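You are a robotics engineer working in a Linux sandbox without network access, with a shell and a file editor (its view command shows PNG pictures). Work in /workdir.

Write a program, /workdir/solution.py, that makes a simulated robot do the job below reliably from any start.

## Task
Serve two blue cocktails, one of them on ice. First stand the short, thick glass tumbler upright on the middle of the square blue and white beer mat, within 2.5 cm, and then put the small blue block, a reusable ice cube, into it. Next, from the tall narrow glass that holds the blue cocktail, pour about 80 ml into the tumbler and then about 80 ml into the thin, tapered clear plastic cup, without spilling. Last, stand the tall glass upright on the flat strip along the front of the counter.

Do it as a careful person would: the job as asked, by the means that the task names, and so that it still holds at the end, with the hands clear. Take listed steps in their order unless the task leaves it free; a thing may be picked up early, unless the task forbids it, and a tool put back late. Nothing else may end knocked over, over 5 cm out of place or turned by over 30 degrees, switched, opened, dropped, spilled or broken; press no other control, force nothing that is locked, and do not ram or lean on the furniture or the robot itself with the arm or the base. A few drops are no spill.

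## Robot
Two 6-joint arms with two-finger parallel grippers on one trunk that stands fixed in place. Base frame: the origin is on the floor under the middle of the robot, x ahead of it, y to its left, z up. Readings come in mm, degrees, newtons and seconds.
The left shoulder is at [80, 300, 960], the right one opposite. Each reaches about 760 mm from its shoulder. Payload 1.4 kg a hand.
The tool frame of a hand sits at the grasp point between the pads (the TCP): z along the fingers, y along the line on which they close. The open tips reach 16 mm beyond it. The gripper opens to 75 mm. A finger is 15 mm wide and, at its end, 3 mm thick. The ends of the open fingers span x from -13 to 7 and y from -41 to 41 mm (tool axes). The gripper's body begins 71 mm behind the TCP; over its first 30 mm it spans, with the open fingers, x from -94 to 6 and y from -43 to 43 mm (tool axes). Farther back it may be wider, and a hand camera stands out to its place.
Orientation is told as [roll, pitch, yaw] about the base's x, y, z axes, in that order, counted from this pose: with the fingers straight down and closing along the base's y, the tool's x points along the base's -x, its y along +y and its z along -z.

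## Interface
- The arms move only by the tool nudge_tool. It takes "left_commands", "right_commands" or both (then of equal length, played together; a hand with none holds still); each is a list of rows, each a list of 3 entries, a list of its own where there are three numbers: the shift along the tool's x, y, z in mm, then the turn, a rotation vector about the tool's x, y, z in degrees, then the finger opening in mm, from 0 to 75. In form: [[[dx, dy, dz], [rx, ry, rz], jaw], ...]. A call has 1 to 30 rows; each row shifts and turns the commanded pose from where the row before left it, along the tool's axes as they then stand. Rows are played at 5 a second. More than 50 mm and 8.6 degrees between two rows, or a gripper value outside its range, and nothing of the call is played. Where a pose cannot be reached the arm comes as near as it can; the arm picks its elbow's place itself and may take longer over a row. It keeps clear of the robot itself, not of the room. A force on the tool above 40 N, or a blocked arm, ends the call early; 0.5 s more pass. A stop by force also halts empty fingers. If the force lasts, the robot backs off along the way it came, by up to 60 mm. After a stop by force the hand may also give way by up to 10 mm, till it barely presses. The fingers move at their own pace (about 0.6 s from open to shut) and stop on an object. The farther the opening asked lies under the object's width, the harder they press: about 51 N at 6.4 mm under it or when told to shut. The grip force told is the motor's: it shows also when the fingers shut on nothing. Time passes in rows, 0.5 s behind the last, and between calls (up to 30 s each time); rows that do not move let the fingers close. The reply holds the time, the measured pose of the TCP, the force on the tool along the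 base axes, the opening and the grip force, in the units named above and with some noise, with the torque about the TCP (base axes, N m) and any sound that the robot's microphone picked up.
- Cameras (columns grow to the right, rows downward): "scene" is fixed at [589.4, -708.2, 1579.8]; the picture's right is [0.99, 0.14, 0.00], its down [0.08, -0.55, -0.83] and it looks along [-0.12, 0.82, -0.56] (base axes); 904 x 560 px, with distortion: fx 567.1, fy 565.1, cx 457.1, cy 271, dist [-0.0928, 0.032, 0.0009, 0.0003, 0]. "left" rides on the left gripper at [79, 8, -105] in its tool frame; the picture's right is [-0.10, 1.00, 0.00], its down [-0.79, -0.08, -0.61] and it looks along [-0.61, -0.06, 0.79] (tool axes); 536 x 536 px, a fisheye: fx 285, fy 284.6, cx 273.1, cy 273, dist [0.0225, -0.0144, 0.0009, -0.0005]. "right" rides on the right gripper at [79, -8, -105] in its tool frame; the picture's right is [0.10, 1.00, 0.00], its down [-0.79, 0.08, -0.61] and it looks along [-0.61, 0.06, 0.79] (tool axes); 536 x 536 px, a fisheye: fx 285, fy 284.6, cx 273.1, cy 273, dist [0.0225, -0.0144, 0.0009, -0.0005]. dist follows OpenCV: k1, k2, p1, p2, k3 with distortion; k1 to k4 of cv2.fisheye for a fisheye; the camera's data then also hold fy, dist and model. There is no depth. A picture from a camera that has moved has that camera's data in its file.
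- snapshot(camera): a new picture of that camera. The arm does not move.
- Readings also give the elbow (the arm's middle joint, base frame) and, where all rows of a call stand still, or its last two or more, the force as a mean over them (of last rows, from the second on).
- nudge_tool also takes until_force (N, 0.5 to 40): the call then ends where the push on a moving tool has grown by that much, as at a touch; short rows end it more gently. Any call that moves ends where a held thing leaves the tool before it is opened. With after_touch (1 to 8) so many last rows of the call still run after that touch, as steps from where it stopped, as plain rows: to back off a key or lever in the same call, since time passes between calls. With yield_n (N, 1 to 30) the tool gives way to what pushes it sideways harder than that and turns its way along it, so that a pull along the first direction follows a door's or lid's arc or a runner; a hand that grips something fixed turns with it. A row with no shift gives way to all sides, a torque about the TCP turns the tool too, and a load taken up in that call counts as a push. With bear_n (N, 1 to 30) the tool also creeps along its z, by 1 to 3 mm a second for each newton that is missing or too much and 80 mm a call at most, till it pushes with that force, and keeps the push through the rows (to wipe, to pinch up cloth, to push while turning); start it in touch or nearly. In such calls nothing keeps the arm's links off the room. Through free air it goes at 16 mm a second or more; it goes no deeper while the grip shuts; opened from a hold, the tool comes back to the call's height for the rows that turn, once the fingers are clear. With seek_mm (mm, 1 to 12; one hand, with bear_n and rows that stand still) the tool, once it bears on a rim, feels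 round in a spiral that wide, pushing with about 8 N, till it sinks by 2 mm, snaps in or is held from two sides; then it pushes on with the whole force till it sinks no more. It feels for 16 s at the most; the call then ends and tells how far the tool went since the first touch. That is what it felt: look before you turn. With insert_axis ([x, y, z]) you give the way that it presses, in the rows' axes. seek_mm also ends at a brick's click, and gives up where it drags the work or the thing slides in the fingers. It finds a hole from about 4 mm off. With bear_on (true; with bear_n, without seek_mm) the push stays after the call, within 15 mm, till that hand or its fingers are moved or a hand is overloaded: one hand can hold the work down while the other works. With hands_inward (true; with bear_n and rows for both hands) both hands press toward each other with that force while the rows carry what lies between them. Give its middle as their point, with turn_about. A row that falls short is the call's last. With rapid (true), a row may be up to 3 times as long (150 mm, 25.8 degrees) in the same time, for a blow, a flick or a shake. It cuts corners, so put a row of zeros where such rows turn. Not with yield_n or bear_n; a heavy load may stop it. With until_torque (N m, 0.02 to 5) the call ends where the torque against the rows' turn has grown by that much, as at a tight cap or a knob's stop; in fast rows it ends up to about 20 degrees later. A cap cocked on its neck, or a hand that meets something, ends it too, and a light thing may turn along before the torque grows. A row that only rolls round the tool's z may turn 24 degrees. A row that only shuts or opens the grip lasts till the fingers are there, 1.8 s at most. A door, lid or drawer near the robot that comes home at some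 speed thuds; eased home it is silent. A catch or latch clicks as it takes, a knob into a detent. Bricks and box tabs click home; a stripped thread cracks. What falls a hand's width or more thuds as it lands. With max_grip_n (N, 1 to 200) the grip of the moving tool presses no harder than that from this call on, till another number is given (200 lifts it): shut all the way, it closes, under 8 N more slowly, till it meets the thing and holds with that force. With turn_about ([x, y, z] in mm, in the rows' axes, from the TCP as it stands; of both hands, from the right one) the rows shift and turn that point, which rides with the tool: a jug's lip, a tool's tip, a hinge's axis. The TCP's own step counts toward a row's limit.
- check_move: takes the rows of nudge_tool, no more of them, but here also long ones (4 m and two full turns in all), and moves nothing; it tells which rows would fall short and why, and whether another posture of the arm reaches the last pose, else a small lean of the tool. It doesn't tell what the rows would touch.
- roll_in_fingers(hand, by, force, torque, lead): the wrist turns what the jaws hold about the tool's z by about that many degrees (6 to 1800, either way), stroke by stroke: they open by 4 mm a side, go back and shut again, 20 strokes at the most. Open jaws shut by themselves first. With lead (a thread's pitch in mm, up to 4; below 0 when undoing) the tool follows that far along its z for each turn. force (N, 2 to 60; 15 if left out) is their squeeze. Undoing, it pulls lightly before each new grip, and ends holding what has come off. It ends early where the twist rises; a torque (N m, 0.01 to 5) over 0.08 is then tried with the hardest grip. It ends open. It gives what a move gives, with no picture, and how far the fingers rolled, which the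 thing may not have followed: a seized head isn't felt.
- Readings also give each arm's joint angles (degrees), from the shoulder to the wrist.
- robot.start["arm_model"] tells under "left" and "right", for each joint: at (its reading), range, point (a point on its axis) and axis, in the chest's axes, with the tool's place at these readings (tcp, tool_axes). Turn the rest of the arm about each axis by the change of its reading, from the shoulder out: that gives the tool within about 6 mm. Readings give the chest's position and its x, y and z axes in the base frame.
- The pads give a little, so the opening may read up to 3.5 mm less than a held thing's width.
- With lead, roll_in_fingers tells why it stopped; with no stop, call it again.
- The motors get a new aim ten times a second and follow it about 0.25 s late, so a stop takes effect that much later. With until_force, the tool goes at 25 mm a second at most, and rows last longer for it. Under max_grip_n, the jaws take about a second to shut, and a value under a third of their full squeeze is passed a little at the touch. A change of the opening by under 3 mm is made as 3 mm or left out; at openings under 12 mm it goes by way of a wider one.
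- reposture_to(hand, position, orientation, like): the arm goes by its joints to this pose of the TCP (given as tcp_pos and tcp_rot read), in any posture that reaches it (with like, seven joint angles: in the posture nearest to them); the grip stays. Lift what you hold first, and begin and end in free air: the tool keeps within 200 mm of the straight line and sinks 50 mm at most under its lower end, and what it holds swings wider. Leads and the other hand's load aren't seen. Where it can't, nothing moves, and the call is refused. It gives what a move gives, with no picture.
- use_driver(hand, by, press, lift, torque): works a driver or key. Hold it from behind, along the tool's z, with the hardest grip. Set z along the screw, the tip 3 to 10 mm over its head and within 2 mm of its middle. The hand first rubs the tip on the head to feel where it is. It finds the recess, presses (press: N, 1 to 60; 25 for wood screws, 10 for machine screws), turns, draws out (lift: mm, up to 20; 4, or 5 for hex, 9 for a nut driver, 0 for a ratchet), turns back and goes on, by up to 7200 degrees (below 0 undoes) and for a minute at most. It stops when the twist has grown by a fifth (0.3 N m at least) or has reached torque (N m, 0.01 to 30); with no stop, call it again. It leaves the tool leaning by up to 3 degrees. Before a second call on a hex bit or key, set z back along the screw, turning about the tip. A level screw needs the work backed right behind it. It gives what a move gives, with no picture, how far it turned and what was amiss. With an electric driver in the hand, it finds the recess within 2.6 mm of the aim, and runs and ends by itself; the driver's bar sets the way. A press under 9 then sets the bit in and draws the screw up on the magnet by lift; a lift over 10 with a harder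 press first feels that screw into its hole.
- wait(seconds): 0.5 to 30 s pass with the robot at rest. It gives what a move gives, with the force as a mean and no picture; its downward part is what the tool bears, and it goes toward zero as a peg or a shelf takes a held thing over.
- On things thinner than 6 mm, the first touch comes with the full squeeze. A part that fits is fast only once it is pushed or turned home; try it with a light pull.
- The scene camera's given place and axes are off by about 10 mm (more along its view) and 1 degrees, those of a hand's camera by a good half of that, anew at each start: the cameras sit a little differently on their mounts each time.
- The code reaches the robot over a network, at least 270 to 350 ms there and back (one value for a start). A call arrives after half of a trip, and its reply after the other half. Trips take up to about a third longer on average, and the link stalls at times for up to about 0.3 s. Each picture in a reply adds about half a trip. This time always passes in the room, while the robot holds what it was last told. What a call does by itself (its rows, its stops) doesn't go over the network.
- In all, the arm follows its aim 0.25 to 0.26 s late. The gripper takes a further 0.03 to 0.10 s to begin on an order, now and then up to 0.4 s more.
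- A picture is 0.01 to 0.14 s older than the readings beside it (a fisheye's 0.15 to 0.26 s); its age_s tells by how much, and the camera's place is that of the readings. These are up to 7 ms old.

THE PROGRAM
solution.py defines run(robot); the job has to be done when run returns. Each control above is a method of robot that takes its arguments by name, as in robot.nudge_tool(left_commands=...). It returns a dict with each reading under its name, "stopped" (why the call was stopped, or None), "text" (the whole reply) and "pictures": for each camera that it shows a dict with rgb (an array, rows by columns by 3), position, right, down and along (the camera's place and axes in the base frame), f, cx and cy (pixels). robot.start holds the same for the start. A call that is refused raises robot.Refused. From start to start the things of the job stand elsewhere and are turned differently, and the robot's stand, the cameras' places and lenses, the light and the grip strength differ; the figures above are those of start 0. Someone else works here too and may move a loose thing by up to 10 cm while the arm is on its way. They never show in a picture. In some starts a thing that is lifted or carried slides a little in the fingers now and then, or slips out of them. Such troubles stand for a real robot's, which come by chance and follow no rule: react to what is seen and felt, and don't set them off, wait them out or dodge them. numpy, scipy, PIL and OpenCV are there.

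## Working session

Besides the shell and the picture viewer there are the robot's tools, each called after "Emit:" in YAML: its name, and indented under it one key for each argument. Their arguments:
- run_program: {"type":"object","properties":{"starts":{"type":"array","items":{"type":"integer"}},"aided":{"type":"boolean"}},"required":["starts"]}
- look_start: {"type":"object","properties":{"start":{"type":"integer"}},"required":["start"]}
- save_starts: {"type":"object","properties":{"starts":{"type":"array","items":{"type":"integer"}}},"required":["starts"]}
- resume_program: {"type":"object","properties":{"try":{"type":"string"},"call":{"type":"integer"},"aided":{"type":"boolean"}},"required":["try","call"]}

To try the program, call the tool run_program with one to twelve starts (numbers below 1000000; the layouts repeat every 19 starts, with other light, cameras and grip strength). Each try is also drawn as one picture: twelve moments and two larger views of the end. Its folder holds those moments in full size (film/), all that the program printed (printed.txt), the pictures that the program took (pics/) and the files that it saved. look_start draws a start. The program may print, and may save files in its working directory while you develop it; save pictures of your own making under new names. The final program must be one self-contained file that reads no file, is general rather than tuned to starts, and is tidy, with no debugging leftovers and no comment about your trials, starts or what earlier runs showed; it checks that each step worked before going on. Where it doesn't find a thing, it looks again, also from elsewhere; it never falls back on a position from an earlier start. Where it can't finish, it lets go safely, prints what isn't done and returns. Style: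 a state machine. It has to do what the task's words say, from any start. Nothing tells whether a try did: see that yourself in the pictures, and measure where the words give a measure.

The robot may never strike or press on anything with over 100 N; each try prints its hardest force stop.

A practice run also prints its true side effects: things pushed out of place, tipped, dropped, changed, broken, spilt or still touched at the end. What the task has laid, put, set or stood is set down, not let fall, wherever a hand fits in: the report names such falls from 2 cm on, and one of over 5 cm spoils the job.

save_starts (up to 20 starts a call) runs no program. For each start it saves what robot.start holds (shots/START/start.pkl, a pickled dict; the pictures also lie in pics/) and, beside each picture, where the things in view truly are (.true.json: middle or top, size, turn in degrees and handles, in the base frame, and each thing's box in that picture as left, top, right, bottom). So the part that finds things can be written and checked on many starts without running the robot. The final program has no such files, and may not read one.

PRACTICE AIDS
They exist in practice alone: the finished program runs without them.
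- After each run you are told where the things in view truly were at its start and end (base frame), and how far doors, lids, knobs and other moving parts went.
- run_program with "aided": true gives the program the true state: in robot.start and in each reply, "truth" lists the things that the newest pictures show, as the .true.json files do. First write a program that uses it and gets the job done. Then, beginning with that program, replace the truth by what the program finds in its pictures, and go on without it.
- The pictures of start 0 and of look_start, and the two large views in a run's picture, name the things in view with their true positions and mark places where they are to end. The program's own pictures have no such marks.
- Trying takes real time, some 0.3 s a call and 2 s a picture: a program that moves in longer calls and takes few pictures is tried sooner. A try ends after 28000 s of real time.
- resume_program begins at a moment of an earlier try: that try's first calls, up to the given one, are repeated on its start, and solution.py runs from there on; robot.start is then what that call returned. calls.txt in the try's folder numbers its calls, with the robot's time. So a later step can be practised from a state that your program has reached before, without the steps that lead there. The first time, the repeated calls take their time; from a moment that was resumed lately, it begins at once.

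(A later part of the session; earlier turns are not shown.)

```bash
cd /workdir && cat src/g_map.py src/h_plan.py src/i_level.py
```

```text
# ---------------------------------------------------------------- where things stand

class SceneCamera:
    """The fixed camera. Its offsets are a shift and a turn in its own axes."""

    doubt = np.diag([8.0, 8.0, 16.0, 0.7, 0.7, 0.7]) ** 2
    noise = np.array([2.0, 6.0, 30.0])   # beyond a fit's own: in any direction, along the ray, and in tilt

    def __init__(self, robot):
        self.robot, self.offsets = robot, np.zeros(6)

    def look(self):
        view = View(self.robot.snapshot(camera="scene")["pictures"]["scene"])
        view.eye, view.stated = self, (view.position, view.axes)
        view.position, view.axes = self.camera(view, self.offsets)
        return view

    def camera(self, view, offsets):
        position, axes = view.stated
        return position + axes @ offsets[:3], axes @ turn(offsets[3:])

    def correct(self, offsets):
        self.offsets = offsets


class Map:
    """A Kalman filter over the things' places and the offsets of each camera or of the arm that bears it."""

    def __init__(self, eyes):
        self.eyes, self.places = eyes, {}
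        self.confirmed = set()   # the things that a hand's camera has seen, also those in a hand
        self.covariance = block_diag(*(eye.doubt for eye in eyes), np.eye(2 * len(SHAPES)))
        sizes = [len(eye.doubt) for eye in eyes] + [2] * len(SHAPES)
        self.slots = dict(zip([*eyes, *SHAPES], np.split(np.arange(sum(sizes)), np.cumsum(sizes)[:-1])))

    def put(self, name, place, doubt):
        """Notes a thing's new place, known to about `doubt`."""
        slot = self.slots[name]
        self.covariance[slot] = self.covariance[:, slot] = 0
        self.covariance[slot, slot] = doubt ** 2
        self.places[name] = np.array([place[0], place[1], COUNTER + SHAPES[name].foot, place[3]])

    def forget(self, name):
        self.confirmed.discard(name)
        self.places.pop(name, None)

    def doubt(self, name):
        slot = self.slots[name]
        return float(np.sqrt(self.covariance[slot, slot].max()))

    def loosen(self, eye, share):
        """Allows for an arm's offsets having changed with its posture or load."""
        self.covariance[np.ix_(self.slots[eye], self.slots[eye])] += share ** 2 * eye.doubt

    def absorb(self, view, name, sighting):
        """Takes a sighting in and corrects the view's pose."""
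        eye, hub = view.eye, SHAPES[name].height * UP
        position, axes = view.position, view.axes
        own = np.r_[self.slots[eye], self.slots[name]]
        ray = unit(sighting.place[:3] + hub - position)
        noise = sighting.covariance + block_diag(
            eye.noise[0] ** 2 * np.eye(3) + eye.noise[1] ** 2 * np.outer(ray, ray), eye.noise[2] ** 2 * np.eye(2))

        def seeming(change):
            true_position, true_axes = eye.camera(view, eye.offsets + change[:-2])
            skew = axes @ true_axes.T
            top = self.places[name][:3] + np.r_[change[-2:], 0] + hub
            return np.r_[position + skew @ (top - true_position) - hub, turn_vector(skew)[:2]]

        for moved in (name not in self.places, True):
            if moved:
                self.put(name, sighting.place, 100.0)
            slope = np.zeros((5, len(self.covariance)))
            expected = seeming(np.zeros(len(own)))
            slope[:, own] = np.stack([(seeming(0.01 * e) - expected) / 0.01 for e in np.eye(len(own))], 1)
            surprise = np.r_[sighting.place[:3], sighting.tilt] - expected
            spread = slope @ self.covariance @ slope.T + noise
            if surprise @ np.linalg.solve(spread, surprise) < 18:
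                gain = self.covariance @ slope.T @ np.linalg.inv(spread)
                self.apply(gain @ surprise)
                self.covariance -= gain @ spread @ gain.T
                break
        view.position, view.axes = eye.camera(view, eye.offsets)
        self.places[name][3] = sighting.place[3] + turn_vector(view.axes @ axes.T)[2]

    def apply(self, change):
        for eye in self.eyes:
            eye.correct(eye.offsets + change[self.slots[eye]])
        for name, place in self.places.items():
            place[:2] += change[self.slots[name]]

    def top(self, name):
        return self.places[name][:3] + SHAPES[name].height * UP

    def floor(self):
        """The height above which it is safe to be anywhere, as a thing not yet seen may stand anywhere."""
        return COUNTER + max((shape.height for name, shape in SHAPES.items() if name not in self.confirmed), default=0)

    def gaps(self, points, ignore=()):
        """Distance of points from the things that stand on the counter."""
        gaps = np.full(points.shape[:-1], np.inf)
        for name in self.places.keys() - {"mat", *ignore}:
            x, y, z = self.top(name)
            aside = np.hypot(points[..., 0] - x, points[..., 1] - y) - SHAPES[name].radius - min(self.doubt(name), 15)
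            above = points[..., 2] - z
            gaps = np.minimum(gaps, np.where((aside > 0) & (above > 0), np.hypot(aside, above), np.maximum(aside, above)))
        return gaps


# ---------------------------------------------------------------- planning

GLASS_PITCH, GLASS_GRIP = 75.0, 88.0   # the tool's pitch on the tall glass, and the height at which it takes it
WEDGE = 17.5                           # the pitch at which a finger's two edges slope alike
LIFT = 30.0
OPENINGS = {"tumbler": 36.0, "cube": 62.0, "glass": 75.0}


class Grasp(NamedTuple):
    merit: float
    hand: Hand
    pose: tuple
    ready: tuple   # the pose from which it is approached
    load: Load


class Pour(NamedTuple):
    """A way to tip the tall glass over a vessel."""
    target: str
    direction: float   # the bearing in which the glass tips
    azimuth: float     # the fingers' bearing while it is upright

    def poses(self, world, load, tilts):
        """The tool's poses for some tilts. The lip stays short of the vessel's middle and clear of its rim."""
        rim, ahead, angles = world.top(self.target), heading(self.direction), np.radians(tilts)
        forward = np.interp(tilts, [0, 42], [-75, -11])
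        height = np.maximum(np.interp(tilts, [0, 42, 55, 70, 80], [195, 58, 44, 33, 28]),
                            COUNTER + 25 + GLASS.height * np.cos(angles) - rim[2])
        upright = attitude(self.azimuth, load.pitch)
        upright = Rotation.align_vectors([UP], [upright @ load.axes[:, 2]])[0].as_matrix() @ upright
        lip = load.foot + GLASS.height * load.axes[:, 2] + GLASS.ring * ahead @ upright
        axes = Rotation.from_rotvec(angles[:, None] * np.cross(UP, ahead)).as_matrix() @ upright
        return rim + forward[:, None] * ahead + height[:, None] * UP - axes @ lip, axes


def retreat(name, axes):
    """The way from a grasp to where the open fingers are well clear of the thing."""
    if name == "glass":
        return 10 * UP - 65 * np.cross(axes[..., 1], UP)
    return 60 * UP + 0 * axes[..., 1]


def grasp_poses(name, place, radial):
    """Positions, axes and pitches of the tool for the ways to take a thing, from about the bearing `radial`."""
    if name == "glass":
        azimuth, pitch = combinations(radial + np.arange(-60, 61, 7.5), [GLASS_PITCH])
        return place[:3] + GLASS_GRIP * UP + 0 * heading(azimuth), attitude(azimuth, pitch), pitch
    if name == "tumbler":   # pinched by its wall
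        azimuth, pitch, side = combinations(radial + np.arange(-60, 61, 12), (25, 35, 45, 52, 60), (-1, 1))
        depth, aside, reach = 2 + 22 * np.cos(np.radians(pitch)), 37.5 * side, 0.7
    else:                   # by its top, so that it can be lowered far into the tumbler
        azimuth, pitch = combinations(place[3] + np.arange(4) * 90, (17, 24, 30, 35, 40, 44, 48, 52, 56))
        depth, aside, reach = np.full(len(pitch), 10.0), 0 * pitch, 2.0
    ahead = np.minimum(reach * depth * np.tan(np.radians(pitch - WEDGE)), 12)
    tips = (place[:3] + (SHAPES[name].height - depth)[:, None] * UP + aside[:, None] * heading(azimuth + 90)
            + ahead[:, None] * heading(azimuth))
    axes = attitude(azimuth, pitch)
    return tips - 16 * axes[..., 2], axes, pitch


class Planner:
    """Chooses poses and ways that the arms can reach and that keep clear of everything on the map."""

    def __init__(self, world):
        self.world, self.random = world, np.random.default_rng(0)

    def clearance(self, hand, positions, axes, opening, load=None, ignore=()):
        middles, radii = hand.body(positions, axes, opening)
        if load:
            middles = np.concatenate([middles, posed(load.hull(), positions, axes)], -2)
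            radii = np.r_[radii, np.zeros(len(load.hull()))]
        return (np.minimum(self.world.gaps(middles, ignore), middles[..., 2] - self.world.floor()) - radii).min(-1)

    def comfort(self, hand, positions, axes, opening, load=None, ignore=(), standing=False):
        """How well the hand can take each pose: up to 10, and below 0 if it can't. A `standing` load is let be."""
        clearance = self.clearance(hand, positions, axes, opening, None if standing else load, ignore)
        return np.minimum(np.minimum(hand.ease(positions, axes, load) - 2, (clearance - 6) / 2), 10)

    def grasp(self, hands, name, onward):
        """The best grasp on a thing, or None. onward(hand, load) tells how comfortably the job can go on from it."""
        place, opening, best, known = self.world.places[name], OPENINGS[name], None, {}
        for hand in hands:
            positions, axes, pitches = grasp_poses(name, place, bearing(place[:3] - hand.arm.base))
            ready = positions + retreat(name, axes)
            comforts = np.min([self.comfort(hand, at, axes, opening, ignore=[name]) for at in (positions, ready)], 0)
            for i in np.flatnonzero(comforts > 0):
                load = Load(name, (place[:3] - positions[i]) @ axes[i], axes[i].T @ turn([0, 0, place[3]]),
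                            pitches[i], 0.0)
                kind = (hand.name, *np.round(load.foot))
                if kind not in known:
                    known[kind] = onward(hand, load)
                comfort = min(comforts[i], known[kind], hand.ease(positions[i] + LIFT * UP, axes[i], load) - 2)
                swing = np.linalg.norm(turn_vector(hand.aim[1].T @ axes[i]))
                merit = min(comfort, 6) + 0.2 * comfort - 0.2 * pitches[i] - 0.02 * swing
                if comfort > 0 and (best is None or merit > best.merit):
                    best = Grasp(merit, hand, (positions[i], axes[i]), (ready[i], axes[i]), load)
        return best

    def placing(self, hand, load, feet, ignore=()):
        """The best pose for standing a load with its foot at one of `feet`, and how comfortable that is."""
        which, swing = combinations(np.arange(len(feet)), np.arange(-70, 71, 7))
        feet, ignore = np.array(feet)[which.astype(int)], [load.name, *ignore]
        axes = attitude(bearing(feet - hand.arm.base) + swing, load.pitch)
        positions, opening = feet - axes @ load.foot, OPENINGS[load.name]
        comforts = np.min([self.comfort(hand, positions, axes, opening, load, ignore, standing=True),
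                           self.comfort(hand, positions + LIFT * UP, axes, opening, load, ignore, standing=True),
                           self.comfort(hand, positions + retreat(load.name, axes), axes, opening, None, ignore)], 0)
        turning = np.abs((bearing(axes[..., 1]) - bearing(hand.aim[1][:, 1]) + 180) % 360 - 180)
        i = np.argmax(comforts - 0.02 * np.abs(swing) - 0.02 * turning
                      - 0.01 * np.linalg.norm(positions - hand.aim[0], axis=1))
        return (positions[i], axes[i]), comforts[i]

    def free_spots(self, name, xs, ys):
        """The places of a grid on the counter where a thing would stand well clear of the others and the mat."""
        spots = np.stack(combinations(xs, ys, [COUNTER]), 1)
        gaps = np.minimum(self.world.gaps(spots, [name]),
                          np.linalg.norm(spots - self.world.places["mat"][:3], axis=1) - MAT.radius + 20)
        return spots[gaps > SHAPES[name].radius + 45]

    def pour(self, hand, load, target):
        """The best way to pour into a vessel, and how comfortable that is."""
        radial, tilts, best = bearing(self.world.top(target) - hand.arm.base), np.array([0, 15, 30, 42, 55, 70, 84]), None
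        for swing, aside in zip(*combinations(np.arange(-60, 61, 10), (-76, -68, -60, 60, 68, 76))):
            pour = Pour(target, radial + swing + aside, radial + swing)
            positions, axes = pour.poses(self.world, load, tilts)
            comfort = hand.ease(positions, axes, load).min() - 2
            if comfort > 0:
                others = self.clearance(hand, positions, axes, 62, load, ["glass", target])
                comfort = min(comfort, 10, (others.min() - 6) / 2)
            merit = comfort - 0.02 * abs(swing) - 0.1 * abs(abs(aside) - 66)
            if best is None or (comfort > 0, merit) > (best[2] > 0, best[0]):
                best = merit, pour, comfort
        return best[1:]

    def sights(self, hand, positions, axes, name, place):
        """For many poses of a hand: the share of a thing's outline in its camera's sight, how far and how steeply."""
        shape, frame = SHAPES[name], turn([0, 0, place[3]])
        eyes = positions + axes @ hand.mount[0]
        points = posed(shape.outline((eyes[0] - place[:3]) @ frame)[0][::5], place[:3], frame)
        seen = hand.masked(hand.blank, hand.opening, hand.load).sees(hand.pixels((points - positions[:, None]) @ axes))
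        lines = points[:, None] + np.linspace(0.1, 0.9, 7)[:, None] * (eyes[:, None] - points)[:, :, None]
        seen &= self.world.gaps(lines, [name]).min(-1) > -6
        rays = eyes - place[:3] - shape.height * UP
        distances = np.linalg.norm(rays, axis=1)
        return seen.mean(1), distances, np.degrees(np.arcsin(rays[:, 2] / distances))

    def vantage(self, hand, name, place, near, count=1200):
        """A pose, `near` itself if that will do, from which the hand's camera shows a thing well, and its cost."""
        shape, draw = SHAPES[name], self.random.uniform
        azimuth = bearing(place[:3] - hand.arm.base) + draw(-45, 45, count)
        axes = attitude(azimuth, hand.load.pitch if hand.load else draw(15, 65, count))
        steep = np.radians(draw(shape.lowest_view + 4, 65, count))[:, None]
        away = np.sin(steep) * UP - np.cos(steep) * heading(azimuth + draw(-35, 35, count))
        positions = place[:3] + shape.height * UP + draw(150, 420, count)[:, None] * away - axes @ hand.mount[0]
        positions, axes = np.concatenate([[near[0]], positions]), np.concatenate([[near[1]], axes])
        reached = hand.ease(positions, axes, hand.load) > 2
        if not reached.any():
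            return None, np.inf
        positions, axes = positions[reached], axes[reached]
        travel = np.linalg.norm(positions - near[0], axis=1) / 120 + np.linalg.norm(axes - near[1], axis=(1, 2))
        comforts = self.comfort(hand, positions, axes, hand.opening, hand.load)
        shares, distances, slopes = self.sights(hand, positions, axes, name, place)
        costs = (travel + np.maximum(distances - 220, 0) / 50 + np.maximum(shape.lowest_view + 12 - slopes, 0) / 6
                 + 4 * (1 - shares) - (comforts + 3 * (travel == 0)) / 4)
        costs[(comforts < 5 * (travel > 0)) | (shares < 0.55) | (slopes < shape.lowest_view)] = np.inf
        i = np.argmin(costs)
        return (positions[i], axes[i]), costs[i]

    def route(self, hand, goal, count=150):
        """Poses that lead the hand to `goal` within its reach and with room to spare."""
        start, draw = hand.aim, self.random.uniform
        frames = blend([start, goal], np.array([0.0, 1.0]), np.linspace(0, 1, 101))[1]
        marks = np.linspace(0, 3, 31)
        mixing = np.stack([np.interp(marks, np.arange(4), corner) for corner in np.eye(4)], 1)
        best = -np.inf, None
        for boldness in (0.0, 0.5, 1.0, 1.0, 1.5):
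            n = count if boldness else 1
            shares = np.stack([np.zeros(n), draw(0, 0.4, n), draw(0.6, 1, n), np.ones(n)], 1)
            corners = start[0] + shares[..., None] * (goal[0] - start[0])
            outward = unit((corners[:, 1:3] - hand.arm.base) * [1, 1, 0])
            corners[:, 1:3] += boldness * (draw(-10, 170, (n, 2, 1)) * UP + draw(-140, 60, (n, 2, 1)) * outward
                                           + draw(-50, 50, (n, 2, 1)) * np.cross(UP, outward))
            shares[:, 1:3] = np.clip(shares[:, 1:3] + boldness * draw(-0.4, 0.4, (n, 2)), 0, 1)
            positions, axes = mixing @ corners, frames[np.rint(100 * shares @ mixing.T).astype(int)]
            eases = hand.ease(positions, axes, hand.load)
            lengths = np.linalg.norm(np.diff(corners, axis=1), axis=2).sum(1)
            reached = np.flatnonzero(eases.min(1) > min(1, eases[0, 0] - 0.5))
            if not len(reached):
                continue
            clearances = self.clearance(hand, positions[reached], axes[reached], hand.opening, hand.load)
            ends = [np.minimum(clearances[:, [k]], 30) + 0.25 * np.linalg.norm(positions[reached] - pose[0], axis=2)
                    for k, pose in ((0, start), (-1, goal))]
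            shortfalls = (np.minimum(np.minimum(*ends), 30) - clearances).max(1)
            merits = -shortfalls - 0.015 * lengths[reached]
            k = np.argmax(merits)
            if merits[k] > best[0] and shortfalls[k] < 12:
                best = merits[k], [(positions[reached[k], j], axes[reached[k], j]) for j in (10, 20)]
                if shortfalls[k] < 3:
                    break
        if best[1] is None:
            raise Setback(f"the {hand.name} hand has no free way")
        return [*best[1], goal]


# ---------------------------------------------------------------- the cocktail in the tall glass

BORE, GLASS_FLOOR = 29.0, 12.0   # inner radius of the tall glass, and the thickness of its bottom


def volume_at(level):
    return np.pi * BORE ** 2 * (level - GLASS_FLOOR) / 1000


def brimming_tilt(volume):
    """The tilt at which the tall glass just holds a volume (ml)."""
    tilts, chords = np.linspace(89, 0, 357), np.linspace(-0.995, 0.995, 200)
    depths = GLASS.height - GLASS_FLOOR - BORE * (1 - chords) * np.tan(np.radians(tilts))[:, None]
    volumes = np.maximum(depths, 0) @ np.sqrt(1 - chords ** 2) * 0.02 * BORE ** 2 / 1000
    return float(np.interp(volume, volumes, tilts))


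def read_level(view, load, up, low, high):
    """The cocktail's level between two bounds, and how clearly it shows. The view and `up` are in tool axes."""
    eye, up = (view.position - load.foot) @ load.axes, up @ load.axes
    arc = (BORE + 1) * heading(bearing(eye) + np.linspace(-55, 55, 45))
    arc[:, 2] = -arc @ up / up[2]
    levels = np.arange(max(low, GLASS_FLOOR + 3), high, 0.2)
    logs = [np.log(part + 8) for part in cv2.split(cv2.GaussianBlur(view.rgb, (0, 0), 0.7))]
    above, below = (view.project(posed(arc + (levels + side)[:, None, None] * UP, load.foot, load.axes))
                    for side in (0.8, -0.8))
    red, green, blue = steps = np.array([sample(part, below) - sample(part, above) for part in logs])
    scores = (np.clip(((green + blue) / 2 - red) / 0.15, -1, 1) + 0.5 * np.tanh(np.abs(steps).mean(0) / 0.2)).mean(1)
    best = np.argmax(scores)
    mass = np.maximum(scores - 0.7 * scores[best], 0) * (np.abs(levels - levels[best]) < 1.6) + 1e-9
    return float(mass @ levels / mass.sum()), float(scores[best])
```

```bash
cd /workdir && cat src/j_crew.py src/k_job.py
```

```text
# ---------------------------------------------------------------- looking, taking and setting down

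class Crew:
    """The two hands and the scene camera, with what they do for more than one step of the job."""

    HELD_WIDTHS = {"tumbler": (0.8, 14.0), "cube": (39.0, 50.0), "glass": (55.0, 67.0)}

    def __init__(self, robot):
        self.hands = [Hand(robot, "left", 1), Hand(robot, "right", -1)]
        self.scene = SceneCamera(robot)
        self.world = Map([self.scene, *self.hands])
        self.planner = Planner(self.world)
        self.hand = self.hands[1]   # the one at work; the other is parked

    # -- going about

    @staticmethod
    def rest(hand):
        return np.array([311.0, 367.0 * hand.side, 1075.0]), attitude(15 * hand.side, 25)

    def go(self, pose):
        hand = self.hand
        if np.linalg.norm(pose[0] - hand.aim[0]) + 100 * np.linalg.norm(pose[1] - hand.aim[1]) > 0.5:
            speed, rate = (110.0, 25.0) if hand.load else (170.0, 35.0)
            hand.move(self.planner.route(hand, pose), speed, rate, trim=hand.trim if hand.load else 0 * hand.trim)
            self.check_hold()

    def park(self):
        self.go(self.rest(self.hand))

    def use(self, hand):
        if hand is not self.hand:
            self.park()
            self.hand = hand

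    # -- looking

    def spot(self, view, name, region, least):
        """Seeks a thing in a region of a view and enters it on the map. Returns whether it was found."""
        world, shape, clean = self.world, SHAPES[name], copy.copy(view)
        others = world.places.keys() - {name, "mat"}
        clean.usable = view.usable.copy()
        for other in others - {"cube"}:
            ring = view.project(world.places[other][:3] + SHAPES[other].outline(None)[0])
            cv2.polylines(clean.usable, [np.rint(ring).astype(np.int32)], True, 0, 5)
            if name == "mat":
                clean.hide(view.project(world.places[other][:3] + 0.9 * SHAPES[other].hull()), 0)
        lifts, leeway = ((-16, 0, 16), 30) if view.fisheye else ((0,), 55 if shape.height < 50 else 35)
        for sighting in find(clean, shape, region, lifts, leeway):
            crowded = name != "mat" and any(flat_distance(sighting.place, world.places[other])
                                            < shape.radius + SHAPES[other].radius - 22 for other in others)
            if sighting.score >= least and not crowded:
                world.absorb(view, name, sighting)
                return True
        return False

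    def update(self, view, name, far=True):
        """Seeks a thing where the map has it, then farther off. Returns whether it was found."""
        middle, corners = self.world.places[name][:2], np.array([[-1], [1]])
        return (self.spot(view, name, middle + corners * min(25 + 2 * self.world.doubt(name), 70), 0.55)
                or far and self.spot(view, name, middle + corners * 130, 0.68))

    def glance(self):
        """Brings the map up to date from the scene camera. The cup is too faint for that."""
        view = self.scene.look()
        for name in SHAPES:
            if name != "cup" and name in self.world.places:
                self.update(view, name)
            elif name != "cup" and name not in self.world.confirmed:
                self.spot(view, name, WORK_AREA, 0.6)
        return view

    def observe(self, wanted=None):
        """Takes a picture with the hand at work and notes all that shows well. Returns it and the names found."""
        hand, world, found = self.hand, self.world, set()
        world.loosen(hand, 0.12)
        view = hand.look()
        position, axes = hand.pose()
        for name in [name for name in SHAPES if name in world.places]:
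            share, distance, slope = self.planner.sights(hand, position[None], axes[None], name, world.places[name])
            if name == wanted or share > 0.6 and distance < 450 and slope > SHAPES[name].lowest_view:
                if self.update(view, name):
                    found.add(name)
        world.confirmed |= found
        return view, found

    def inspect(self, name, near):
        """Looks at a thing from about a pose and, if it doesn't show, again from elsewhere. Returns the view."""
        for higher in (0, 70, 140):
            pose, cost = self.planner.vantage(self.hand, name, self.world.places[name], raised(near, higher))
            if cost < np.inf:
                self.go(pose)
                view, found = self.observe(name)
                if name in found:
                    return view
            self.glance()
        self.world.forget(name)
        raise Setback(f"the {name} can't be seen where it stood")

    def search(self, name, scene):
        """Looks for a thing from above: where the map has it, where the scene camera suggests, then all over."""
        shape, world, looked = SHAPES[name], self.world, []
        level = COUNTER + shape.foot
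        guesses = [world.places[name].copy()] if name in world.places else []
        guesses += shape.candidates(scene, WORK_AREA, np.array([level]), 3)
        guesses += list(np.stack(combinations((690, 480), (-200, 0, 200, -400, 400), [level], [0]), 1))
        for guess in guesses:
            if any(flat_distance(guess, done) < 70 for done in looked):
                continue
            looked.append(guess)
            hands = [self.hand] if self.hand.load else self.hands
            options = [(*self.planner.vantage(hand, name, guess, hand.aim), hand) for hand in hands]
            pose, cost, hand = min(options, key=lambda option: option[1] + (option[2] is not self.hand))
            if cost < np.inf:
                self.use(hand)
                self.go(pose)
                view, found = self.observe()
                if name not in found:
                    world.forget(name)
                if name in found or self.spot(view, name, guess[:2] + [[-130], [130]], 0.6):
                    world.confirmed.add(name)
                    return
        raise Setback(f"the {name} can't be found")

    # -- taking and setting down

    def check_hold(self):
        hand = self.hand
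        if hand.load and hand.width() < max(hand.load.width - 5, 0.4 * hand.load.width):
            raise Setback(f"the {hand.load.name} slipped out")

    def pick(self, name, onward):
        """Takes a thing and lifts it, with a grasp from which the job can go on (see Planner.grasp)."""
        world, planner, hands = self.world, self.planner, self.hands
        for _ in range(4):
            grasp = planner.grasp(hands, name, onward)
            if not grasp:
                raise Setback(f"the {name} can't be taken")
            self.use(grasp.hand)
            hand, before = self.hand, world.places[name].copy()
            hand.grip(OPENINGS[name])
            self.inspect(name, grasp.ready)
            grasp = planner.grasp([hand], name, onward)
            if grasp and flat_distance(before, world.places[name]) < 25:
                break
        else:
            raise Setback(f"the {name} doesn't stay put")
        self.go(grasp.ready)
        hand.settle()
        self.before_grasp(name)
        hand.move([grasp.pose], speed=60.0)
        hand.settle(tries=2)
        position, axes = hand.pose()
        foot = (world.places[name][:3] - position) @ axes
        foot[1] = grasp.load.foot[1]
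        width, (narrowest, widest) = hand.grip(0.0), self.HELD_WIDTHS[name]
        if not narrowest < width < widest:
            hand.grip(OPENINGS[name])
            hand.move([grasp.ready], speed=60.0)
            raise Setback(f"the fingers missed the {name}")
        hand.load = grasp.load._replace(foot=foot, width=width)
        hand.centre = hand.load.centre()
        self.taken_from = world.places.pop(name)
        world.loosen(hand, 0.2)
        hand.move([raised(grasp.pose, LIFT)], speed=30.0, weight=SHAPES[name].weight)
        self.check_hold()
        hand.settle(4.0, 2.0, tries=2)

    def before_grasp(self, name):
        if name == "glass":
            self.hand.look()

    def set_down(self, pose):
        """Stands the load down at a pose of the tool, lets go and draws back."""
        hand, name = self.hand, self.hand.load.name
        self.go(raised(pose, LIFT))
        hand.settle(3.0, 1.5, tries=2)
        hand.move([raised(pose, 6)], speed=40.0)
        hand.settle(3.0, 1.5, tries=1)
        hand.move([raised(pose, -6)], speed=15.0, weight=0.0, trim=np.zeros(6))
        self.check_hold()
        position, axes = hand.pose()
        hand.grip(OPENINGS[name])
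        self.world.put(name, np.r_[position + axes @ hand.load.foot, bearing(axes @ hand.load.axes[:, 0])], 6.0)
        self.unload()
        hand.move([(position, axes), (position + retreat(name, axes), axes)], speed=60.0)

    def unload(self):
        self.hand.load = None
        self.world.loosen(self.hand, 0.2)

    def stand_at(self, spots):
        """Stands the load on the handiest of some spots."""
        pose, comfort = self.planner.placing(self.hand, self.hand.load, spots) if len(spots) else (None, -1)
        if comfort < 0:
            raise Setback(f"there is no place for the {self.hand.load.name}")
        self.set_down(pose)


# ---------------------------------------------------------------- the job

class Job:
    """The state machine. Each state is a method that returns the next state, or None at the end."""

    SERVING = 80.0   # ml
    SETBACKS = 10

    def __init__(self, robot):
        self.robot, self.crew = robot, Crew(robot)
        self.world, self.planner = self.crew.world, self.crew.planner
        self.strip = None                           # an x that lies well on the counter's front strip
        self.iced = self.glass_stood = False
        self.served = {"tumbler": 0.0, "cup": 0.0}  # ml
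        self.volume = None                          # ml in the tall glass
        self.lag = 0.0                              # tilt that a pour needs beyond the reckoned one
        self.setbacks = 0

    def run(self):
        state = self.prepare
        while state:
            try:
                state = state()
            except (Setback, self.robot.Refused) as setback:
                print(f"Setback: {setback}")
                self.setbacks += 1
                state = (self.recover if self.setbacks < self.SETBACKS
                         else self.give_up if self.setbacks < self.SETBACKS + 3 else None)
        for step in self.undone():
            print(f"Not done: {step}")

    # -- what is left to do

    def off_mat(self):
        places = self.world.places
        return flat_distance(places["tumbler"], places["mat"]) if {"tumbler", "mat"} <= places.keys() else np.inf

    def thirsty(self):
        return [name for name, served in self.served.items() if served < self.SERVING - 7]

    def undone(self):
        return (["standing the tumbler on the mat"] * (self.off_mat() > 20)
                + ["putting the ice cube into the tumbler"] * (not self.iced)
                + [f"pouring into the {name}" for name in self.thirsty()]
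                + ["standing the tall glass on the strip"] * (not self.glass_stood))

    def choose(self):
        """The first step that isn't done."""
        load = self.crew.hand.load
        if self.world.confirmed != SHAPES.keys():
            return self.survey
        if load and load.name == "glass":
            return self.pour if self.iced and self.thirsty() else self.stand_glass
        if load:
            return self.place_tumbler if load.name == "tumbler" else self.lower_cube
        if self.off_mat() > 14:
            return self.take_tumbler
        if not self.iced:
            return self.take_cube
        return self.take_glass if self.thirsty() or not self.glass_stood else self.finish

    # -- states

    def prepare(self):
        for hand in self.crew.hands:
            position, axes = hand.aim
            hand.move([(at_height(position, max(position[2], 1000)), axes), self.crew.rest(hand)])
            hand.calibrate()
        return self.survey

    def survey(self):
        scene = self.crew.glance()
        for name in ("glass", "tumbler", "mat", "cube", "cup"):
            if name not in self.world.confirmed:
                self.crew.search(name, scene)
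        if self.strip is None:
            self.strip = np.mean([self.world.places[name][0] for name in ("glass", "tumbler", "mat", "cube")])
        return self.choose()

    def take(self, name, onward):
        """Picks a thing up; where that can't be done, first moves the tall glass away or the thing nearer."""
        crew, planner, places = self.crew, self.planner, self.world.places
        crew.glance()
        if planner.grasp(crew.hands, name, onward):
            return crew.pick(name, onward)
        spots = planner.free_spots(name, [self.strip - 40, self.strip], np.arange(-120, 121, 30))
        if name != "glass":
            glass = places.pop("glass")
            if planner.grasp(crew.hands, name, onward):
                spots = planner.free_spots("glass", [self.strip], np.arange(-480, 121, 30))
                spots = spots[[min(flat_distance(spot, places[k]) for k in (name, "mat")) > 200 for spot in spots]]
                name = "glass"
            places["glass"] = glass
        if not len(spots):
            raise Setback(f"there is no room for the {name}")
        crew.pick(name, lambda hand, load: planner.placing(hand, load, spots)[1])
        crew.stand_at(spots)

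    def take_tumbler(self):
        self.take("tumbler", lambda hand, load: self.planner.placing(hand, load, [self.world.top("mat")])[1])
        return self.choose()

    def place_tumbler(self):
        crew, hand = self.crew, self.crew.hand
        for _ in range(3):
            before = self.world.top("mat")
            crew.inspect("mat", raised(self.planner.placing(hand, hand.load, [before])[0], LIFT))
            if flat_distance(before, self.world.top("mat")) < 25:
                break
        crew.stand_at([self.world.top("mat")])
        crew.inspect("tumbler", hand.aim)
        return self.choose()

    def cube_placing(self, hand, load):
        return self.planner.placing(hand, load, [self.world.top("tumbler") - 45 * UP], ["tumbler"])

    def take_cube(self):
        self.take("cube", lambda hand, load: self.cube_placing(hand, load)[1])
        return self.choose()

    def lower_cube(self):
        crew, hand = self.crew, self.crew.hand
        for _ in range(4):
            pose, comfort = self.cube_placing(hand, hand.load)
            if comfort < 0:
                raise Setback("the tumbler is out of reach")
            view = crew.inspect("tumbler", raised(pose, 65))
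            self.measure_cube(view)
            axes = pose[1]
            hover = self.world.top("tumbler") + 12 * UP - axes @ hand.load.foot, axes
            if flat_distance(hover[0], hand.pose()[0]) < 20:
                break
        crew.go(raised(hover, 6))
        hand.move([hover], speed=40.0)
        hand.settle(1.5, 1.2)
        opening = hand.load.width + 7
        depth = self.room_for_fingers(hover, opening)
        hand.move([raised(hover, -depth / 2)], speed=40.0)
        hand.settle(2.0, 2.0, tries=1)
        hand.move([raised(hover, -depth)], speed=30.0)
        crew.check_hold()
        if hand.error()[0][2] < -14:
            hand.move([raised(hover, 6)], speed=40.0, trim=np.zeros(6))
            raise Setback("the cube caught on the rim")
        hand.grip(opening)
        crew.unload()
        hand.move([raised(hover, 6)], speed=60.0, weight=0.0)
        hand.grip(OPENINGS["cube"])
        crew.inspect("tumbler", hand.aim)
        self.iced = True
        return self.choose()

    def measure_cube(self, view):
        hand = self.crew.hand
        position, axes = hand.true_pose(view.read_pose, hand.offsets)
        place = np.r_[position + axes @ hand.load.foot, bearing(axes @ hand.load.axes[:, 0])]
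        sighting = fit(hand.masked(view, hand.width(), None), CUBE, place, (20, 10, 4, 2, 1.5))
        self.cube_sighting = sighting, place
        if sighting.score > 0.5:
            frame = turn([*sighting.tilt, 0]) @ turn([0, 0, sighting.place[3]])
            foot = sighting.place[:3] + CUBE.height * (UP - frame[:, 2])
            hand.load = hand.load._replace(foot=(foot - position) @ axes, axes=axes.T @ frame)

    def room_for_fingers(self, pose, opening):
        """How far the tool can sink from a pose before the fingers meet the tumbler's rim or the cube its floor."""
        layers = FINGER.reshape(-1, 6, 3)
        points = np.linspace(layers[:-1], layers[1:], 12).reshape(-1, 3)
        points = posed(both_fingers(points, opening), *pose) - self.world.top("tumbler")
        to_floor = (pose[0] + pose[1] @ self.crew.hand.load.foot)[2] - COUNTER - 18
        return min(points[np.hypot(points[:, 0], points[:, 1]) > 35.5, 2].min(), to_floor)

    def take_glass(self):
        def onward(hand, load):
            comforts = [self.planner.pour(hand, load, name)[1] for name in self.thirsty()] + [10]
            return min(comforts[0], max(min(comforts), 1))

        self.take("glass", onward)
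        self.glass_stood = False
        return self.choose()

    def gauge(self, view, expected):
        """The volume in the held glass."""
        hand = self.crew.hand
        bounds = (55, 135) if expected is None else GLASS_FLOOR + (expected + np.array([-40, 40])) / volume_at(GLASS_FLOOR + 1)
        level, score = read_level(hand.in_tool_axes(view), hand.load, UP @ hand.pose()[1], *bounds)
        self.gauged = level, score
        return volume_at(level)

    def pour(self):
        crew, hand, target = self.crew, self.crew.hand, self.thirsty()[0]
        for _ in range(3):
            before = self.world.top(target)
            pour, comfort = self.planner.pour(hand, hand.load, target)
            if comfort < 0:
                return self.stand_glass
            positions, axes = pour.poses(self.world, hand.load, np.zeros(1))
            crew.inspect(target, (positions[0], axes[0]))
            if flat_distance(before, self.world.top(target)) < 25:
                break
        positions, axes = pour.poses(self.world, hand.load, np.zeros(1))
        crew.go((positions[0], axes[0]))
        hand.settle(4.0, 1.0, tries=2)
        self.volume = self.gauge(hand.look(), self.volume)
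        for short in (25, 0, 0, 0, 0):
            wanted = self.volume - (self.SERVING - short - self.served[target])
            tilt = self.tip(pour, brimming_tilt(self.volume) + self.lag - 6, brimming_tilt(wanted) + self.lag)
            volume = self.gauge(hand.look(), (wanted + self.volume) / 2 if self.volume - wanted < 30 else wanted)
            self.lag = tilt - brimming_tilt(volume)
            self.served[target] += self.volume - volume
            self.volume = volume
            if target not in self.thirsty():
                return self.choose()
        raise Setback(f"too little runs into the {target}")

    def tip(self, pour, brink, tilt):
        """Tips the glass briskly to `brink`, slowly on to `tilt` and back upright. Returns the tilt it had."""
        crew, hand = self.crew, self.crew.hand

        def sweep(start, end, rate, **options):
            tilts = np.linspace(start, end, 2 + int(abs(end - start) / 4))[1:]
            hand.move(list(zip(*pour.poses(self.world, hand.load, tilts))), 110.0, rate, **options)
            crew.check_hold()

        def reached():
            return np.degrees(np.arccos((hand.pose()[1] @ hand.load.axes)[2, 2]))

        trim = hand.trim
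        sweep(0, brink, 22.0)
        hand.settle(3.0, 1.0, tries=2)
        sweep(brink, tilt, 4.0)
        self.while_pouring()
        hand.reading = self.robot.wait(seconds=2.0)
        had = reached()
        sweep(tilt, 0, 25.0, trim=trim)
        hand.settle(4.0, 1.0, tries=1)
        return had

    def while_pouring(self):
        pass

    def stand_glass(self):
        crew = self.crew
        crew.glance()
        ys = np.arange(-480, 241, 30) if not self.thirsty() else np.arange(-90, 91, 30)
        crew.stand_at(self.planner.free_spots("glass", [self.strip - 20, self.strip, self.strip + 20], ys))
        crew.inspect("glass", crew.hand.aim)
        self.glass_stood = not self.thirsty()
        return self.choose()

    def finish(self):
        self.crew.park()
        self.crew.glance()
        return self.choose() if self.off_mat() > 20 else None

    def recover(self):
        crew, hand = self.crew, self.crew.hand
        hand.reading = self.robot.wait(seconds=0.5)
        if hand.load and hand.width() < max(hand.load.width - 5, 0.4 * hand.load.width):
            self.world.forget(hand.load.name)
            crew.unload()
            hand.move([raised(hand.aim, 40)], speed=60.0, weight=0.0, trim=np.zeros(6))
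        return self.choose()

    def give_up(self):
        if self.crew.hand.load:
            name = self.crew.hand.load.name
            self.crew.stand_at(self.planner.free_spots(name, [self.strip], np.arange(-480, 481, 30)))
        self.crew.park()


def run(robot):
    Job(robot).run()
```

```bash
cd /workdir && cat dev/devlog.py dev/e5.py dev/runv.py dev/util.py dev/fake.py dev/notes.sh dev/truepose.py dev/mont.py; ls runs; ls runs/*008* | head -40
```

```text
import pickle, time as _time, traceback
LOG = []
np.set_printoptions(precision=1, suppress=True, linewidth=200)
NM = {'tumbler': 'tumbler', 'glass': 'tall glass', 'cup': 'plastic cup', 'mat': 'beer mat', 'cube': 'small block'}
JOB = []
class Rec:
    def __init__(s, robot):
        s.r = robot; s.start = robot.start; s.Refused = robot.Refused; s.tag = ''; s.truth = {}; s.n = 0; s.t = 0; s.stack = []
        s.add('start', {}, robot.start)
    def add(s, name, kw, r):
        d = {k: (v if k != 'pictures' else {c: {a: b for a, b in pc.items() if a != 'rgb'} for c, pc in v.items()}) for k, v in r.items()}
        d['call'] = name; d['kw'] = kw; d['tag'] = '/'.join(s.stack); d['n'] = s.n; s.t = r.get('time', s.t)
        if JOB:
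            d['hands'] = {h.name: dict(command=h.command, aim=h.aim, weight=h.weight, centre=h.centre, offsets=h.offsets.copy(), mount=h.mount, stated=h.stated_mount, trim=h.trim,
                                       load=h.load and tuple(h.load), opening=h.opening) for h in JOB[0].crew.hands}
            d['places'] = {k: v.copy() for k, v in JOB[0].world.places.items()}; d['scene'] = JOB[0].crew.scene.offsets.copy(); d['volume'] = JOB[0].volume
        for t in r.get('truth', []): s.truth[t['name']] = t
        LOG.append(d)
    def __getattr__(s, name):
        def f(**kw):
            s.n += 1; r = getattr(s.r, name)(**kw); s.add(name, kw, r)
            if r.get('stopped'): say('STOPPED', r['stopped'])
            for k in r:
                if 'sound' in k or 'hear' in k: say(k, r[k])
            return r
        return f
def say(*a):
    print('#%d t%.0f' % (REC.n, REC.t), *a, file=NOTES, flush=True)
def wrap(cls, name, after=None, loud=False):
    f = getattr(cls, name)
    def g(self, *a, **k):
        REC.stack.append(name)
        if loud: say('==' if cls is Job else '--', name, *[x for x in a if isinstance(x, (str, float))])
        try:
            r = f(self, *a, **k)
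        except Setback as e:
            if not getattr(e, 'told', 0): say('SETBACK', e); e.told = 1
            raise
        finally:
            REC.stack.pop()
        if after: after(self, r, *a, **k)
        return r
    setattr(cls, name, g)
def tru(name):
    t = REC.truth.get(NM[name])
    return np.array([t['centre'][0], t['centre'][1], t['foot_top_z'][0]]) if t else np.zeros(3)
def a_absorb(w, r, view, name, s):
    say('  saw', getattr(view.eye, 'name', 'scene'), name, 'score %.2f' % s.score, 'z %.1f' % (s.place[2] - COUNTER - SHAPES[name].foot), 'tilt', s.tilt, 'd %.0f' % np.linalg.norm(view.position - s.place[:3]), 'map-true', (w.places[name][:3] - tru(name))[:2])
def a_spot(c, r, view, name, region, least):
    if not r: say('  miss', getattr(view.eye, 'name', 'scene'), name, 'span %.0f' % np.ptp(np.array(region)[:, 0]))
def a_settle(h, r, *a, **k):
    say('  settled', h.name, 'at', h.aim[0].round(), 'err', *h.error(), 'trim', h.trim)
def a_pick(c, r, name, onward):
    say('  holds', name, c.hand.name, 'pitch', c.hand.load.pitch, 'az %.0f' % (bearing(c.hand.aim[1][:, 1]) - 90), 'width', c.hand.load.width, c.hand.width(), 'foot', c.hand.load.foot, 'offsets', c.hand.offsets)
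def instrument(robot):
    global REC, NOTES
    NOTES = open('notes.txt', 'w'); REC = Rec(robot)
    for n in 'prepare survey take_tumbler place_tumbler take_cube lower_cube take_glass pour stand_glass finish recover give_up'.split(): wrap(Job, n, loud=True)
    wrap(Map, 'absorb', a_absorb); wrap(Crew, 'spot', a_spot); wrap(Hand, 'settle', a_settle); wrap(Crew, 'pick', a_pick, True)
    for n in 'search inspect set_down'.split(): wrap(Crew, n, loud=True)
    wrap(Hand, 'calibrate', lambda h, r: say('  mount', h.name, r, h.mount[0] - h.stated_mount[0]))
    wrap(Hand, 'grip', lambda h, r, o: say('  grip', o, '->', r, 'err', *h.error()))
    for cls, n, f in EXTRA: wrap(cls, n, f)
    job = Job(REC); JOB.append(job)
    return job
EXTRA = [
    (Job, 'gauge', lambda j, r, *a: say('  GAUGE', r, 'expected', a[-1], getattr(j, 'gauged', ''))),
    (Job, 'tip', lambda j, r, *a: say('  TIP', a, 'had', r)),
    (Job, 'room_for_fingers', lambda j, r, *a: say('  depth', r)),
    (Job, 'measure_cube', lambda j, r, *a: say('  cube in hand', j.cube_sighting[0].score, j.cube_sighting[0].place - j.cube_sighting[1], j.cube_sighting[0].tilt)),
]
def finish_log():
    pickle.dump(LOG, open('log.pkl', 'wb'))
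    if JOB: say('END', JOB[0].served, JOB[0].volume, 'setbacks', JOB[0].setbacks)


def run(robot):
    job = instrument(robot); Job.SETBACKS = 4
    Job.while_pouring = lambda j: (j.crew.hand.look(), j.crew.scene.look())
    try:
        job.run()
    except Exception:
        traceback.print_exc(); say(traceback.format_exc())
    finally:
        finish_log()
from truepose import *
import copy
def replay(m,run,want=lambda r:True):
    """yields (record, hand, view, truth) for each picture of a run, with the hand's state as it was"""
    log=pickle.load(open(run+'/log.pkl','rb')); T={}
    class R: pass
    r0=R(); r0.start=dict(log[0]); r0.start['pictures']={c:load(f'{run}/pics/000_{c}.png') for c in('left','right')}
    H={'left':m.Hand(r0,'left',1),'right':m.Hand(r0,'right',-1)}; last=log[0]
    fs={os.path.basename(f).split('_')[0]:f for f in glob.glob(run+'/pics/*.png')}
    for i,r in enumerate(log):
        for t in r.get('truth',[]): T[t['name']]=t
        if 'left_tcp_pos' in r: last=r
        if i==0 or not r['pictures'] or not want(r): continue
        (c,_),=r['pictures'].items(); f=fs['%03d'%r['n']]; assert c in f; r['file']=f
        pic=load(f); nxt=log[min(i+1,len(log)-1)]; r['next']=nxt
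        class Rob:
            def snapshot(s,camera): return {'pictures':{camera:pic}}
        if c=='scene':
            sc=m.SceneCamera(Rob()); sc.offsets=nxt['scene']; yield r,None,sc.look(),dict(T); continue
        h=H[c]; S=r['hands'][c]; h.robot=Rob(); h.reading=last; h.offsets=nxt['hands'][c]['offsets']; h.mount=log[-1]['hands'][c]['mount']; h.opening=S['opening']
        h.load=S['load'] and m.Load(*S['load']); h.aim=S['aim']
        yield r,h,h.look(),dict(T)
import sys,os,json,glob,pickle,time,types
import numpy as np, cv2
np.set_printoptions(precision=2,suppress=True,linewidth=220)
def build(upto='zz'):
    fs=[f for f in sorted(glob.glob('/workdir/src/*.py')) if os.path.basename(f)<=upto]
    return ''.join(open(f).read() for f in fs)
def module(upto='zz'):
    src=build(upto); open('/tmp/built.py','w').write(src)
    m=types.ModuleType('sol'); exec(compile(src,'/tmp/built.py','exec'),m.__dict__); return m
from cam import load,runpics,save,curves,circ,seg,rpy2R,R2rpy
def shot(s):
    d=pickle.load(open(f'/workdir/shots/{s}/start.pkl','rb'))
    T={t['name']:t for t in json.load(open(f'/workdir/shots/{s}/pics/000_scene.true.json'))['things']}
    return d,T
def shots(): return sorted(int(os.path.basename(p)) for p in glob.glob('/workdir/shots/*'))
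def big(v,S=2): return cv2.resize(np.clip(v.rgb,0,255).astype(np.uint8),None,fx=S,fy=S,interpolation=cv2.INTER_CUBIC)
def dots(im,uv,S=2,col=(255,0,0),r=1):
    for p in np.reshape(uv,(-1,2)):
        if np.all(np.abs(p)<5000): cv2.circle(im,tuple(np.round(((p+.5)*S-.5)*16).astype(int)),int(r*16),col,-1,cv2.LINE_AA,4)
    return im
def label(im,t):
    im=np.ascontiguousarray(im); cv2.putText(im,str(t),(3,13),0,0.45,(255,255,0),1,cv2.LINE_AA); return im
def drawn(m,shape,v,place,tilt=(0,0)):
    fr=m.turn([tilt[0],tilt[1],0])@m.turn([0,0,place[3]]); hub=shape.height*m.UP
    loc,tan=shape.outline((v.position-place[:3]-hub)@fr+hub); W=(loc-hub)@fr.T+hub+place[:3]
    px=v.project(W); return W,px,m.across(v.project(W+.1*tan@fr.T)-px)
"""kinematic dry run without pictures: perception replaced by the truth"""
import sys; sys.path.insert(0,'/workdir/dev')
from truepose import *
from scipy.spatial.transform import Rotation as Ro
def dry(s,rng=None,verbose=False):
    m=module(); d,T=shot(s); TR={n:tplace(T[NM[n]]) for n in m.SHAPES}
    if rng is not None:
        for _ in range(100):
            n=rng.choice(['mat','cube','glass','tumbler']); p=TR[n]+np.r_[rng.uniform(30,100)*m.heading(rng.uniform(0,360)),rng.uniform(0,90)]
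            if TR['cup'][0]-295<p[0]<TR['cup'][0]-75 and all(m.flat_distance(p,TR[o])>m.SHAPES[n].radius+m.SHAPES[o].radius+15 for o in TR if o!=n): TR[n]=p; break
    class R:
        Refused=KeyError; start=d; t=0; pics=0; hold=0
        def __init__(s): s.r=dict(d); s.P={h:(np.array(d[h+'_tcp_pos']),Ro.from_euler('xyz',d[h+'_tcp_rot'],degrees=True).as_matrix()@m.FINGERS_DOWN) for h in('left','right')}
        def nudge_tool(s,**kw):
            (k,rows),=[(k,v) for k,v in kw.items() if k.endswith('commands')]; h=k[:-9]; p,A=s.P[h]; assert 1<=len(rows)<=30
            H=J.crew.hands[h=='right']
            for a,b,w in rows:
                assert np.linalg.norm(a)<50 and np.linalg.norm(b)<8.6,(a,b); p=p+A@a; A=A@m.turn(b)
                e=H.arm.ease(H.arm.posture(p,A)[0])
                if e<-3: print('   ease',s_,round(e,1),p)
            s.P[h]=p,A; s.t+=len(rows)*.2+.8; s.r=dict(s.r,stopped=None,time=s.t)
            if H.load: p,A=H.arm.pose(H.arm.posture(p,A)[0]+H.arm.give(p,A,H.weight,H.centre))
            s.r[h+'_tcp_pos']=p; s.r[h+'_tcp_rot']=Ro.from_matrix(A@m.FINGERS_DOWN).as_euler('xyz',degrees=True)
            if w<1:
                if not H.load: n=min(('tumbler','cube','glass'),key=lambda n:np.linalg.norm(J.world.top(n)-p) if n in J.world.places else 1e9); s.hold={'tumbler':4,'cube':43,'glass':61}[n]
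                w=s.hold
            s.r[h+'_grip_width']=w; return s.r
        def wait(s,seconds): s.t+=seconds; return s.r
    s_=s; r=R(); J=m.Job(r); W=J.world; states=[]
    def see(n):
        W.put(n,W.places.get(n,TR[n]),5)
    def glance(c):
        r.pics+=1
        for n in TR:
            if n!='cup' and n not in W.confirmed: see(n)
    def observe(c,wanted=None):
        r.pics+=1; f=set(); p,A=c.hand.pose()
        for n in list(W.places):
            a,b,e=c.planner.sights(c.hand,p[None],A[None],n,W.places[n])
            if n==wanted or a>.6 and b<450 and e>m.SHAPES[n].lowest_view: f.add(n); see(n)
            if n==wanted and verbose: print('   look',n,a,b,e)
        W.confirmed|=f; return None,f
    m.Crew.glance=glance; m.Crew.observe=observe; m.Hand.calibrate=lambda h:True; m.Hand.look=lambda h:None
    m.Shape.candidates=lambda sh,*a:[TR[n] for n in TR if m.SHAPES[n] is sh]; m.Cube.candidates=m.Shape.candidates
    m.Crew.spot=lambda c,v,n,*a:(see(n),True)[1]
    for k in('measure_cube','measure_glass','check_cube'): setattr(m.Job,k,lambda j,*a:True)
    V=[232]; m.Job.gauge=lambda j,v,e:V[0]
    tip=m.Job.tip
    def tip2(j,p,*a):
        o=tip(j,p,*a); V[0]=min(v for v in range(0,V[0]+1) if m.brimming_tilt(v)<=o or v==V[0]); return o
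    m.Job.tip=tip2
    pick=m.Crew.pick
    def pick2(c,n,o): pick(c,n,o); states.append('%s:%s%d'%(n,c.hand.name[0],c.hand.load.pitch))
    m.Crew.pick=pick2
    room=m.Job.room_for_fingers
    def room2(j,pose,o):
        x=room(j,pose,o); states.append('fall %d'%((pose[0]+pose[1]@j.crew.hand.load.foot)[2]-x-916)); return x
    m.Job.room_for_fingers=room2
    t0=time.time(); J.run(); print(s,'t %.0f pics %d cpu %.1f'%(r.t,r.pics,time.time()-t0),states,'setbacks',J.setbacks,{n:TR[n][:2].round().tolist() for n in TR} if J.setbacks else '')
if __name__=='__main__':
    seed=int(sys.argv[1])
    for s in [int(a) for a in sys.argv[2:]] or range(19): dry(s,np.random.default_rng(seed*100+s) if seed else None,len(sys.argv)>2)
#!/bin/bash
# notes.sh pattern runs...
p=$1; shift
for r in "$@"; do echo "### $r"; sed 's/np.float64//g; s/\[ */[/g; s/  */ /g; s/\([0-9]\.[0-9][0-9]\)[0-9]*/\1/g' $r/notes.txt | grep -E "$p" | cut -c1-200; done
from util import *
import copy
NM={'tumbler':'tumbler','glass':'tall glass','cup':'plastic cup','mat':'beer mat','cube':'small block'}
def tplace(t): return np.array([t['centre'][0],t['centre'][1],t['foot_top_z'][0],t['yaw']],float)
def truepose(m,v,tcp,T,names=('tumbler','mat','cube','glass','cup'),maxd=430):
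    """rotation (about tcp) and shift of the camera that fits truth"""
    p0,A0=v.position.copy(),v.axes.copy()
    def setx(x): Q=m.turn(x[3:]); v.position=tcp+x[:3]+Q@(p0-tcp); v.axes=Q@A0
    use=[(m.SHAPES[n],tplace(T[NM[n]])) for n in names if NM[n] in T and T[NM[n]].get('tilt',0)==0]
    use=[(s,p) for s,p in use if np.linalg.norm(p[:3]-p0)<maxd and v.sees(v.project(p[:3]+s.height*m.UP))]
    if not use: return None
    D=[drawn(m,s,v,p) for s,p in use]
    best=None
    G=m.grid(*[np.arange(-6,6.1,.75)]*3)[:,:3]
    from scipy.spatial.transform import Rotation as Ro
    Q=Ro.from_rotvec(G,degrees=True).as_matrix(); tot=np.zeros(len(G))
    for (s,p),(pts,px,n) in zip(use,D):
        PX=v.lens(np.einsum('gpi,gij->gpj',pts[None]-tcp-(Q@(p0-tcp))[:,None],Q@A0))
        ch=cv2.GaussianBlur(v.channels[s.channel],(0,0),2.0); k=5
        a,b,c=(m.sample(ch,PX+j*k*n) for j in(-1,0,1))
        r=(b-np.maximum(a,c))*3 if s.line_width else (a-c)
        tot+=(np.clip(r/s.contrast,0,1)*v.sees(PX)).mean(1)*(0.3 if s is m.CUP else 1)
    x=np.r_[0,0,0,G[np.argmax(tot)]]
    for reach in (9,6,4,2,2):
        setx(x); obs=[]
        for s,p in use:
            pts,px,n=drawn(m,s,v,p)
            off,w=m.trace(v,s,px,n,reach,s.flank(v,p))
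            obs.append((pts,px+off[:,None]*n,n,w))
        pts,tg,n,w=(np.concatenate(z) for z in zip(*obs))
        def res(x): setx(x); return m.dot(v.project(pts)-tg,n)
        x=m.solve(res,x,w,np.array([10,10,10,4,4,4.]),np.zeros(6),.5+.3*reach)[0]
    r=res(x)
    return x,float(np.mean(w*(np.abs(r)<1.2))),pts,len(use)
def views(m,run,cams=('left','right')):
    log,P=runpics(run); T={}; out=[]
    st=log[0]; ARM={h:m.Arm(st['arm_model'][h],np.array(st['chest position']),sg) for h,sg in(('left',1),('right',-1))}
    T0={t['name']:t for t in st.get('truth',[])}
    for p in P:
        T0=dict(T0); T0.update(p['truth']); p['T']=T0
        if p['cam'] not in cams: continue
        v=m.View(load(p['file'])); p['v']=v
        if p['cam']!='scene':
            H=log[-1]['hands'][p['cam']]; n,N=H['stated']; R=v.axes@N.T; t=v.position-R@n
            v.position=t+R@H['mount'][0]; v.axes=R@H['mount'][1]; v.read_pose=t,R; p['arm']=ARM[p['cam']]; p['H']=p['r']['hands'][p['cam']]; p['mount']=H['mount']
        out.append(p)
    return log,out
import sys
from PIL import Image, ImageDraw
import os
def mont(files,out='/tmp/a.png',cols=3,scale=1.0,rot=True):
    ims=[]
    for f in files:
        im=Image.open(f).convert('RGB')
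        if rot and im.size[0]==im.size[1]: im=im.rotate(180)
        if scale!=1: im=im.resize((int(im.size[0]*scale),int(im.size[1]*scale)),Image.LANCZOS)
        ImageDraw.Draw(im).text((4,4),os.path.basename(f),fill=(255,255,0))
        ims.append(im)
    w=max(i.size[0] for i in ims); h=max(i.size[1] for i in ims)
    cols=min(cols,len(ims))
    W=Image.new('RGB',(w*cols,h*((len(ims)+cols-1)//cols)))
    for i,im in enumerate(ims): W.paste(im,((i%cols)*w,(i//cols)*h))
    W.save(out)
if __name__=='__main__':
    mont(sys.argv[3:],cols=int(sys.argv[1]),scale=float(sys.argv[2]))
002_start0
003_start0
004_start0
007_start0
007_start12
007_start14
008_start0
008_start1
008_start17
008_start5
runs/008_start0:
calls.txt
film
film.png
log.pkl
notes.txt
pics
printed.txt
solution.py

runs/008_start1:
calls.txt
film
film.png
log.pkl
notes.txt
pics
printed.txt
solution.py

runs/008_start17:
calls.txt
film
film.png
log.pkl
notes.txt
pics
printed.txt
solution.py

runs/008_start5:
calls.txt
film
film.png
log.pkl
notes.txt
pics
printed.txt
solution.py
```

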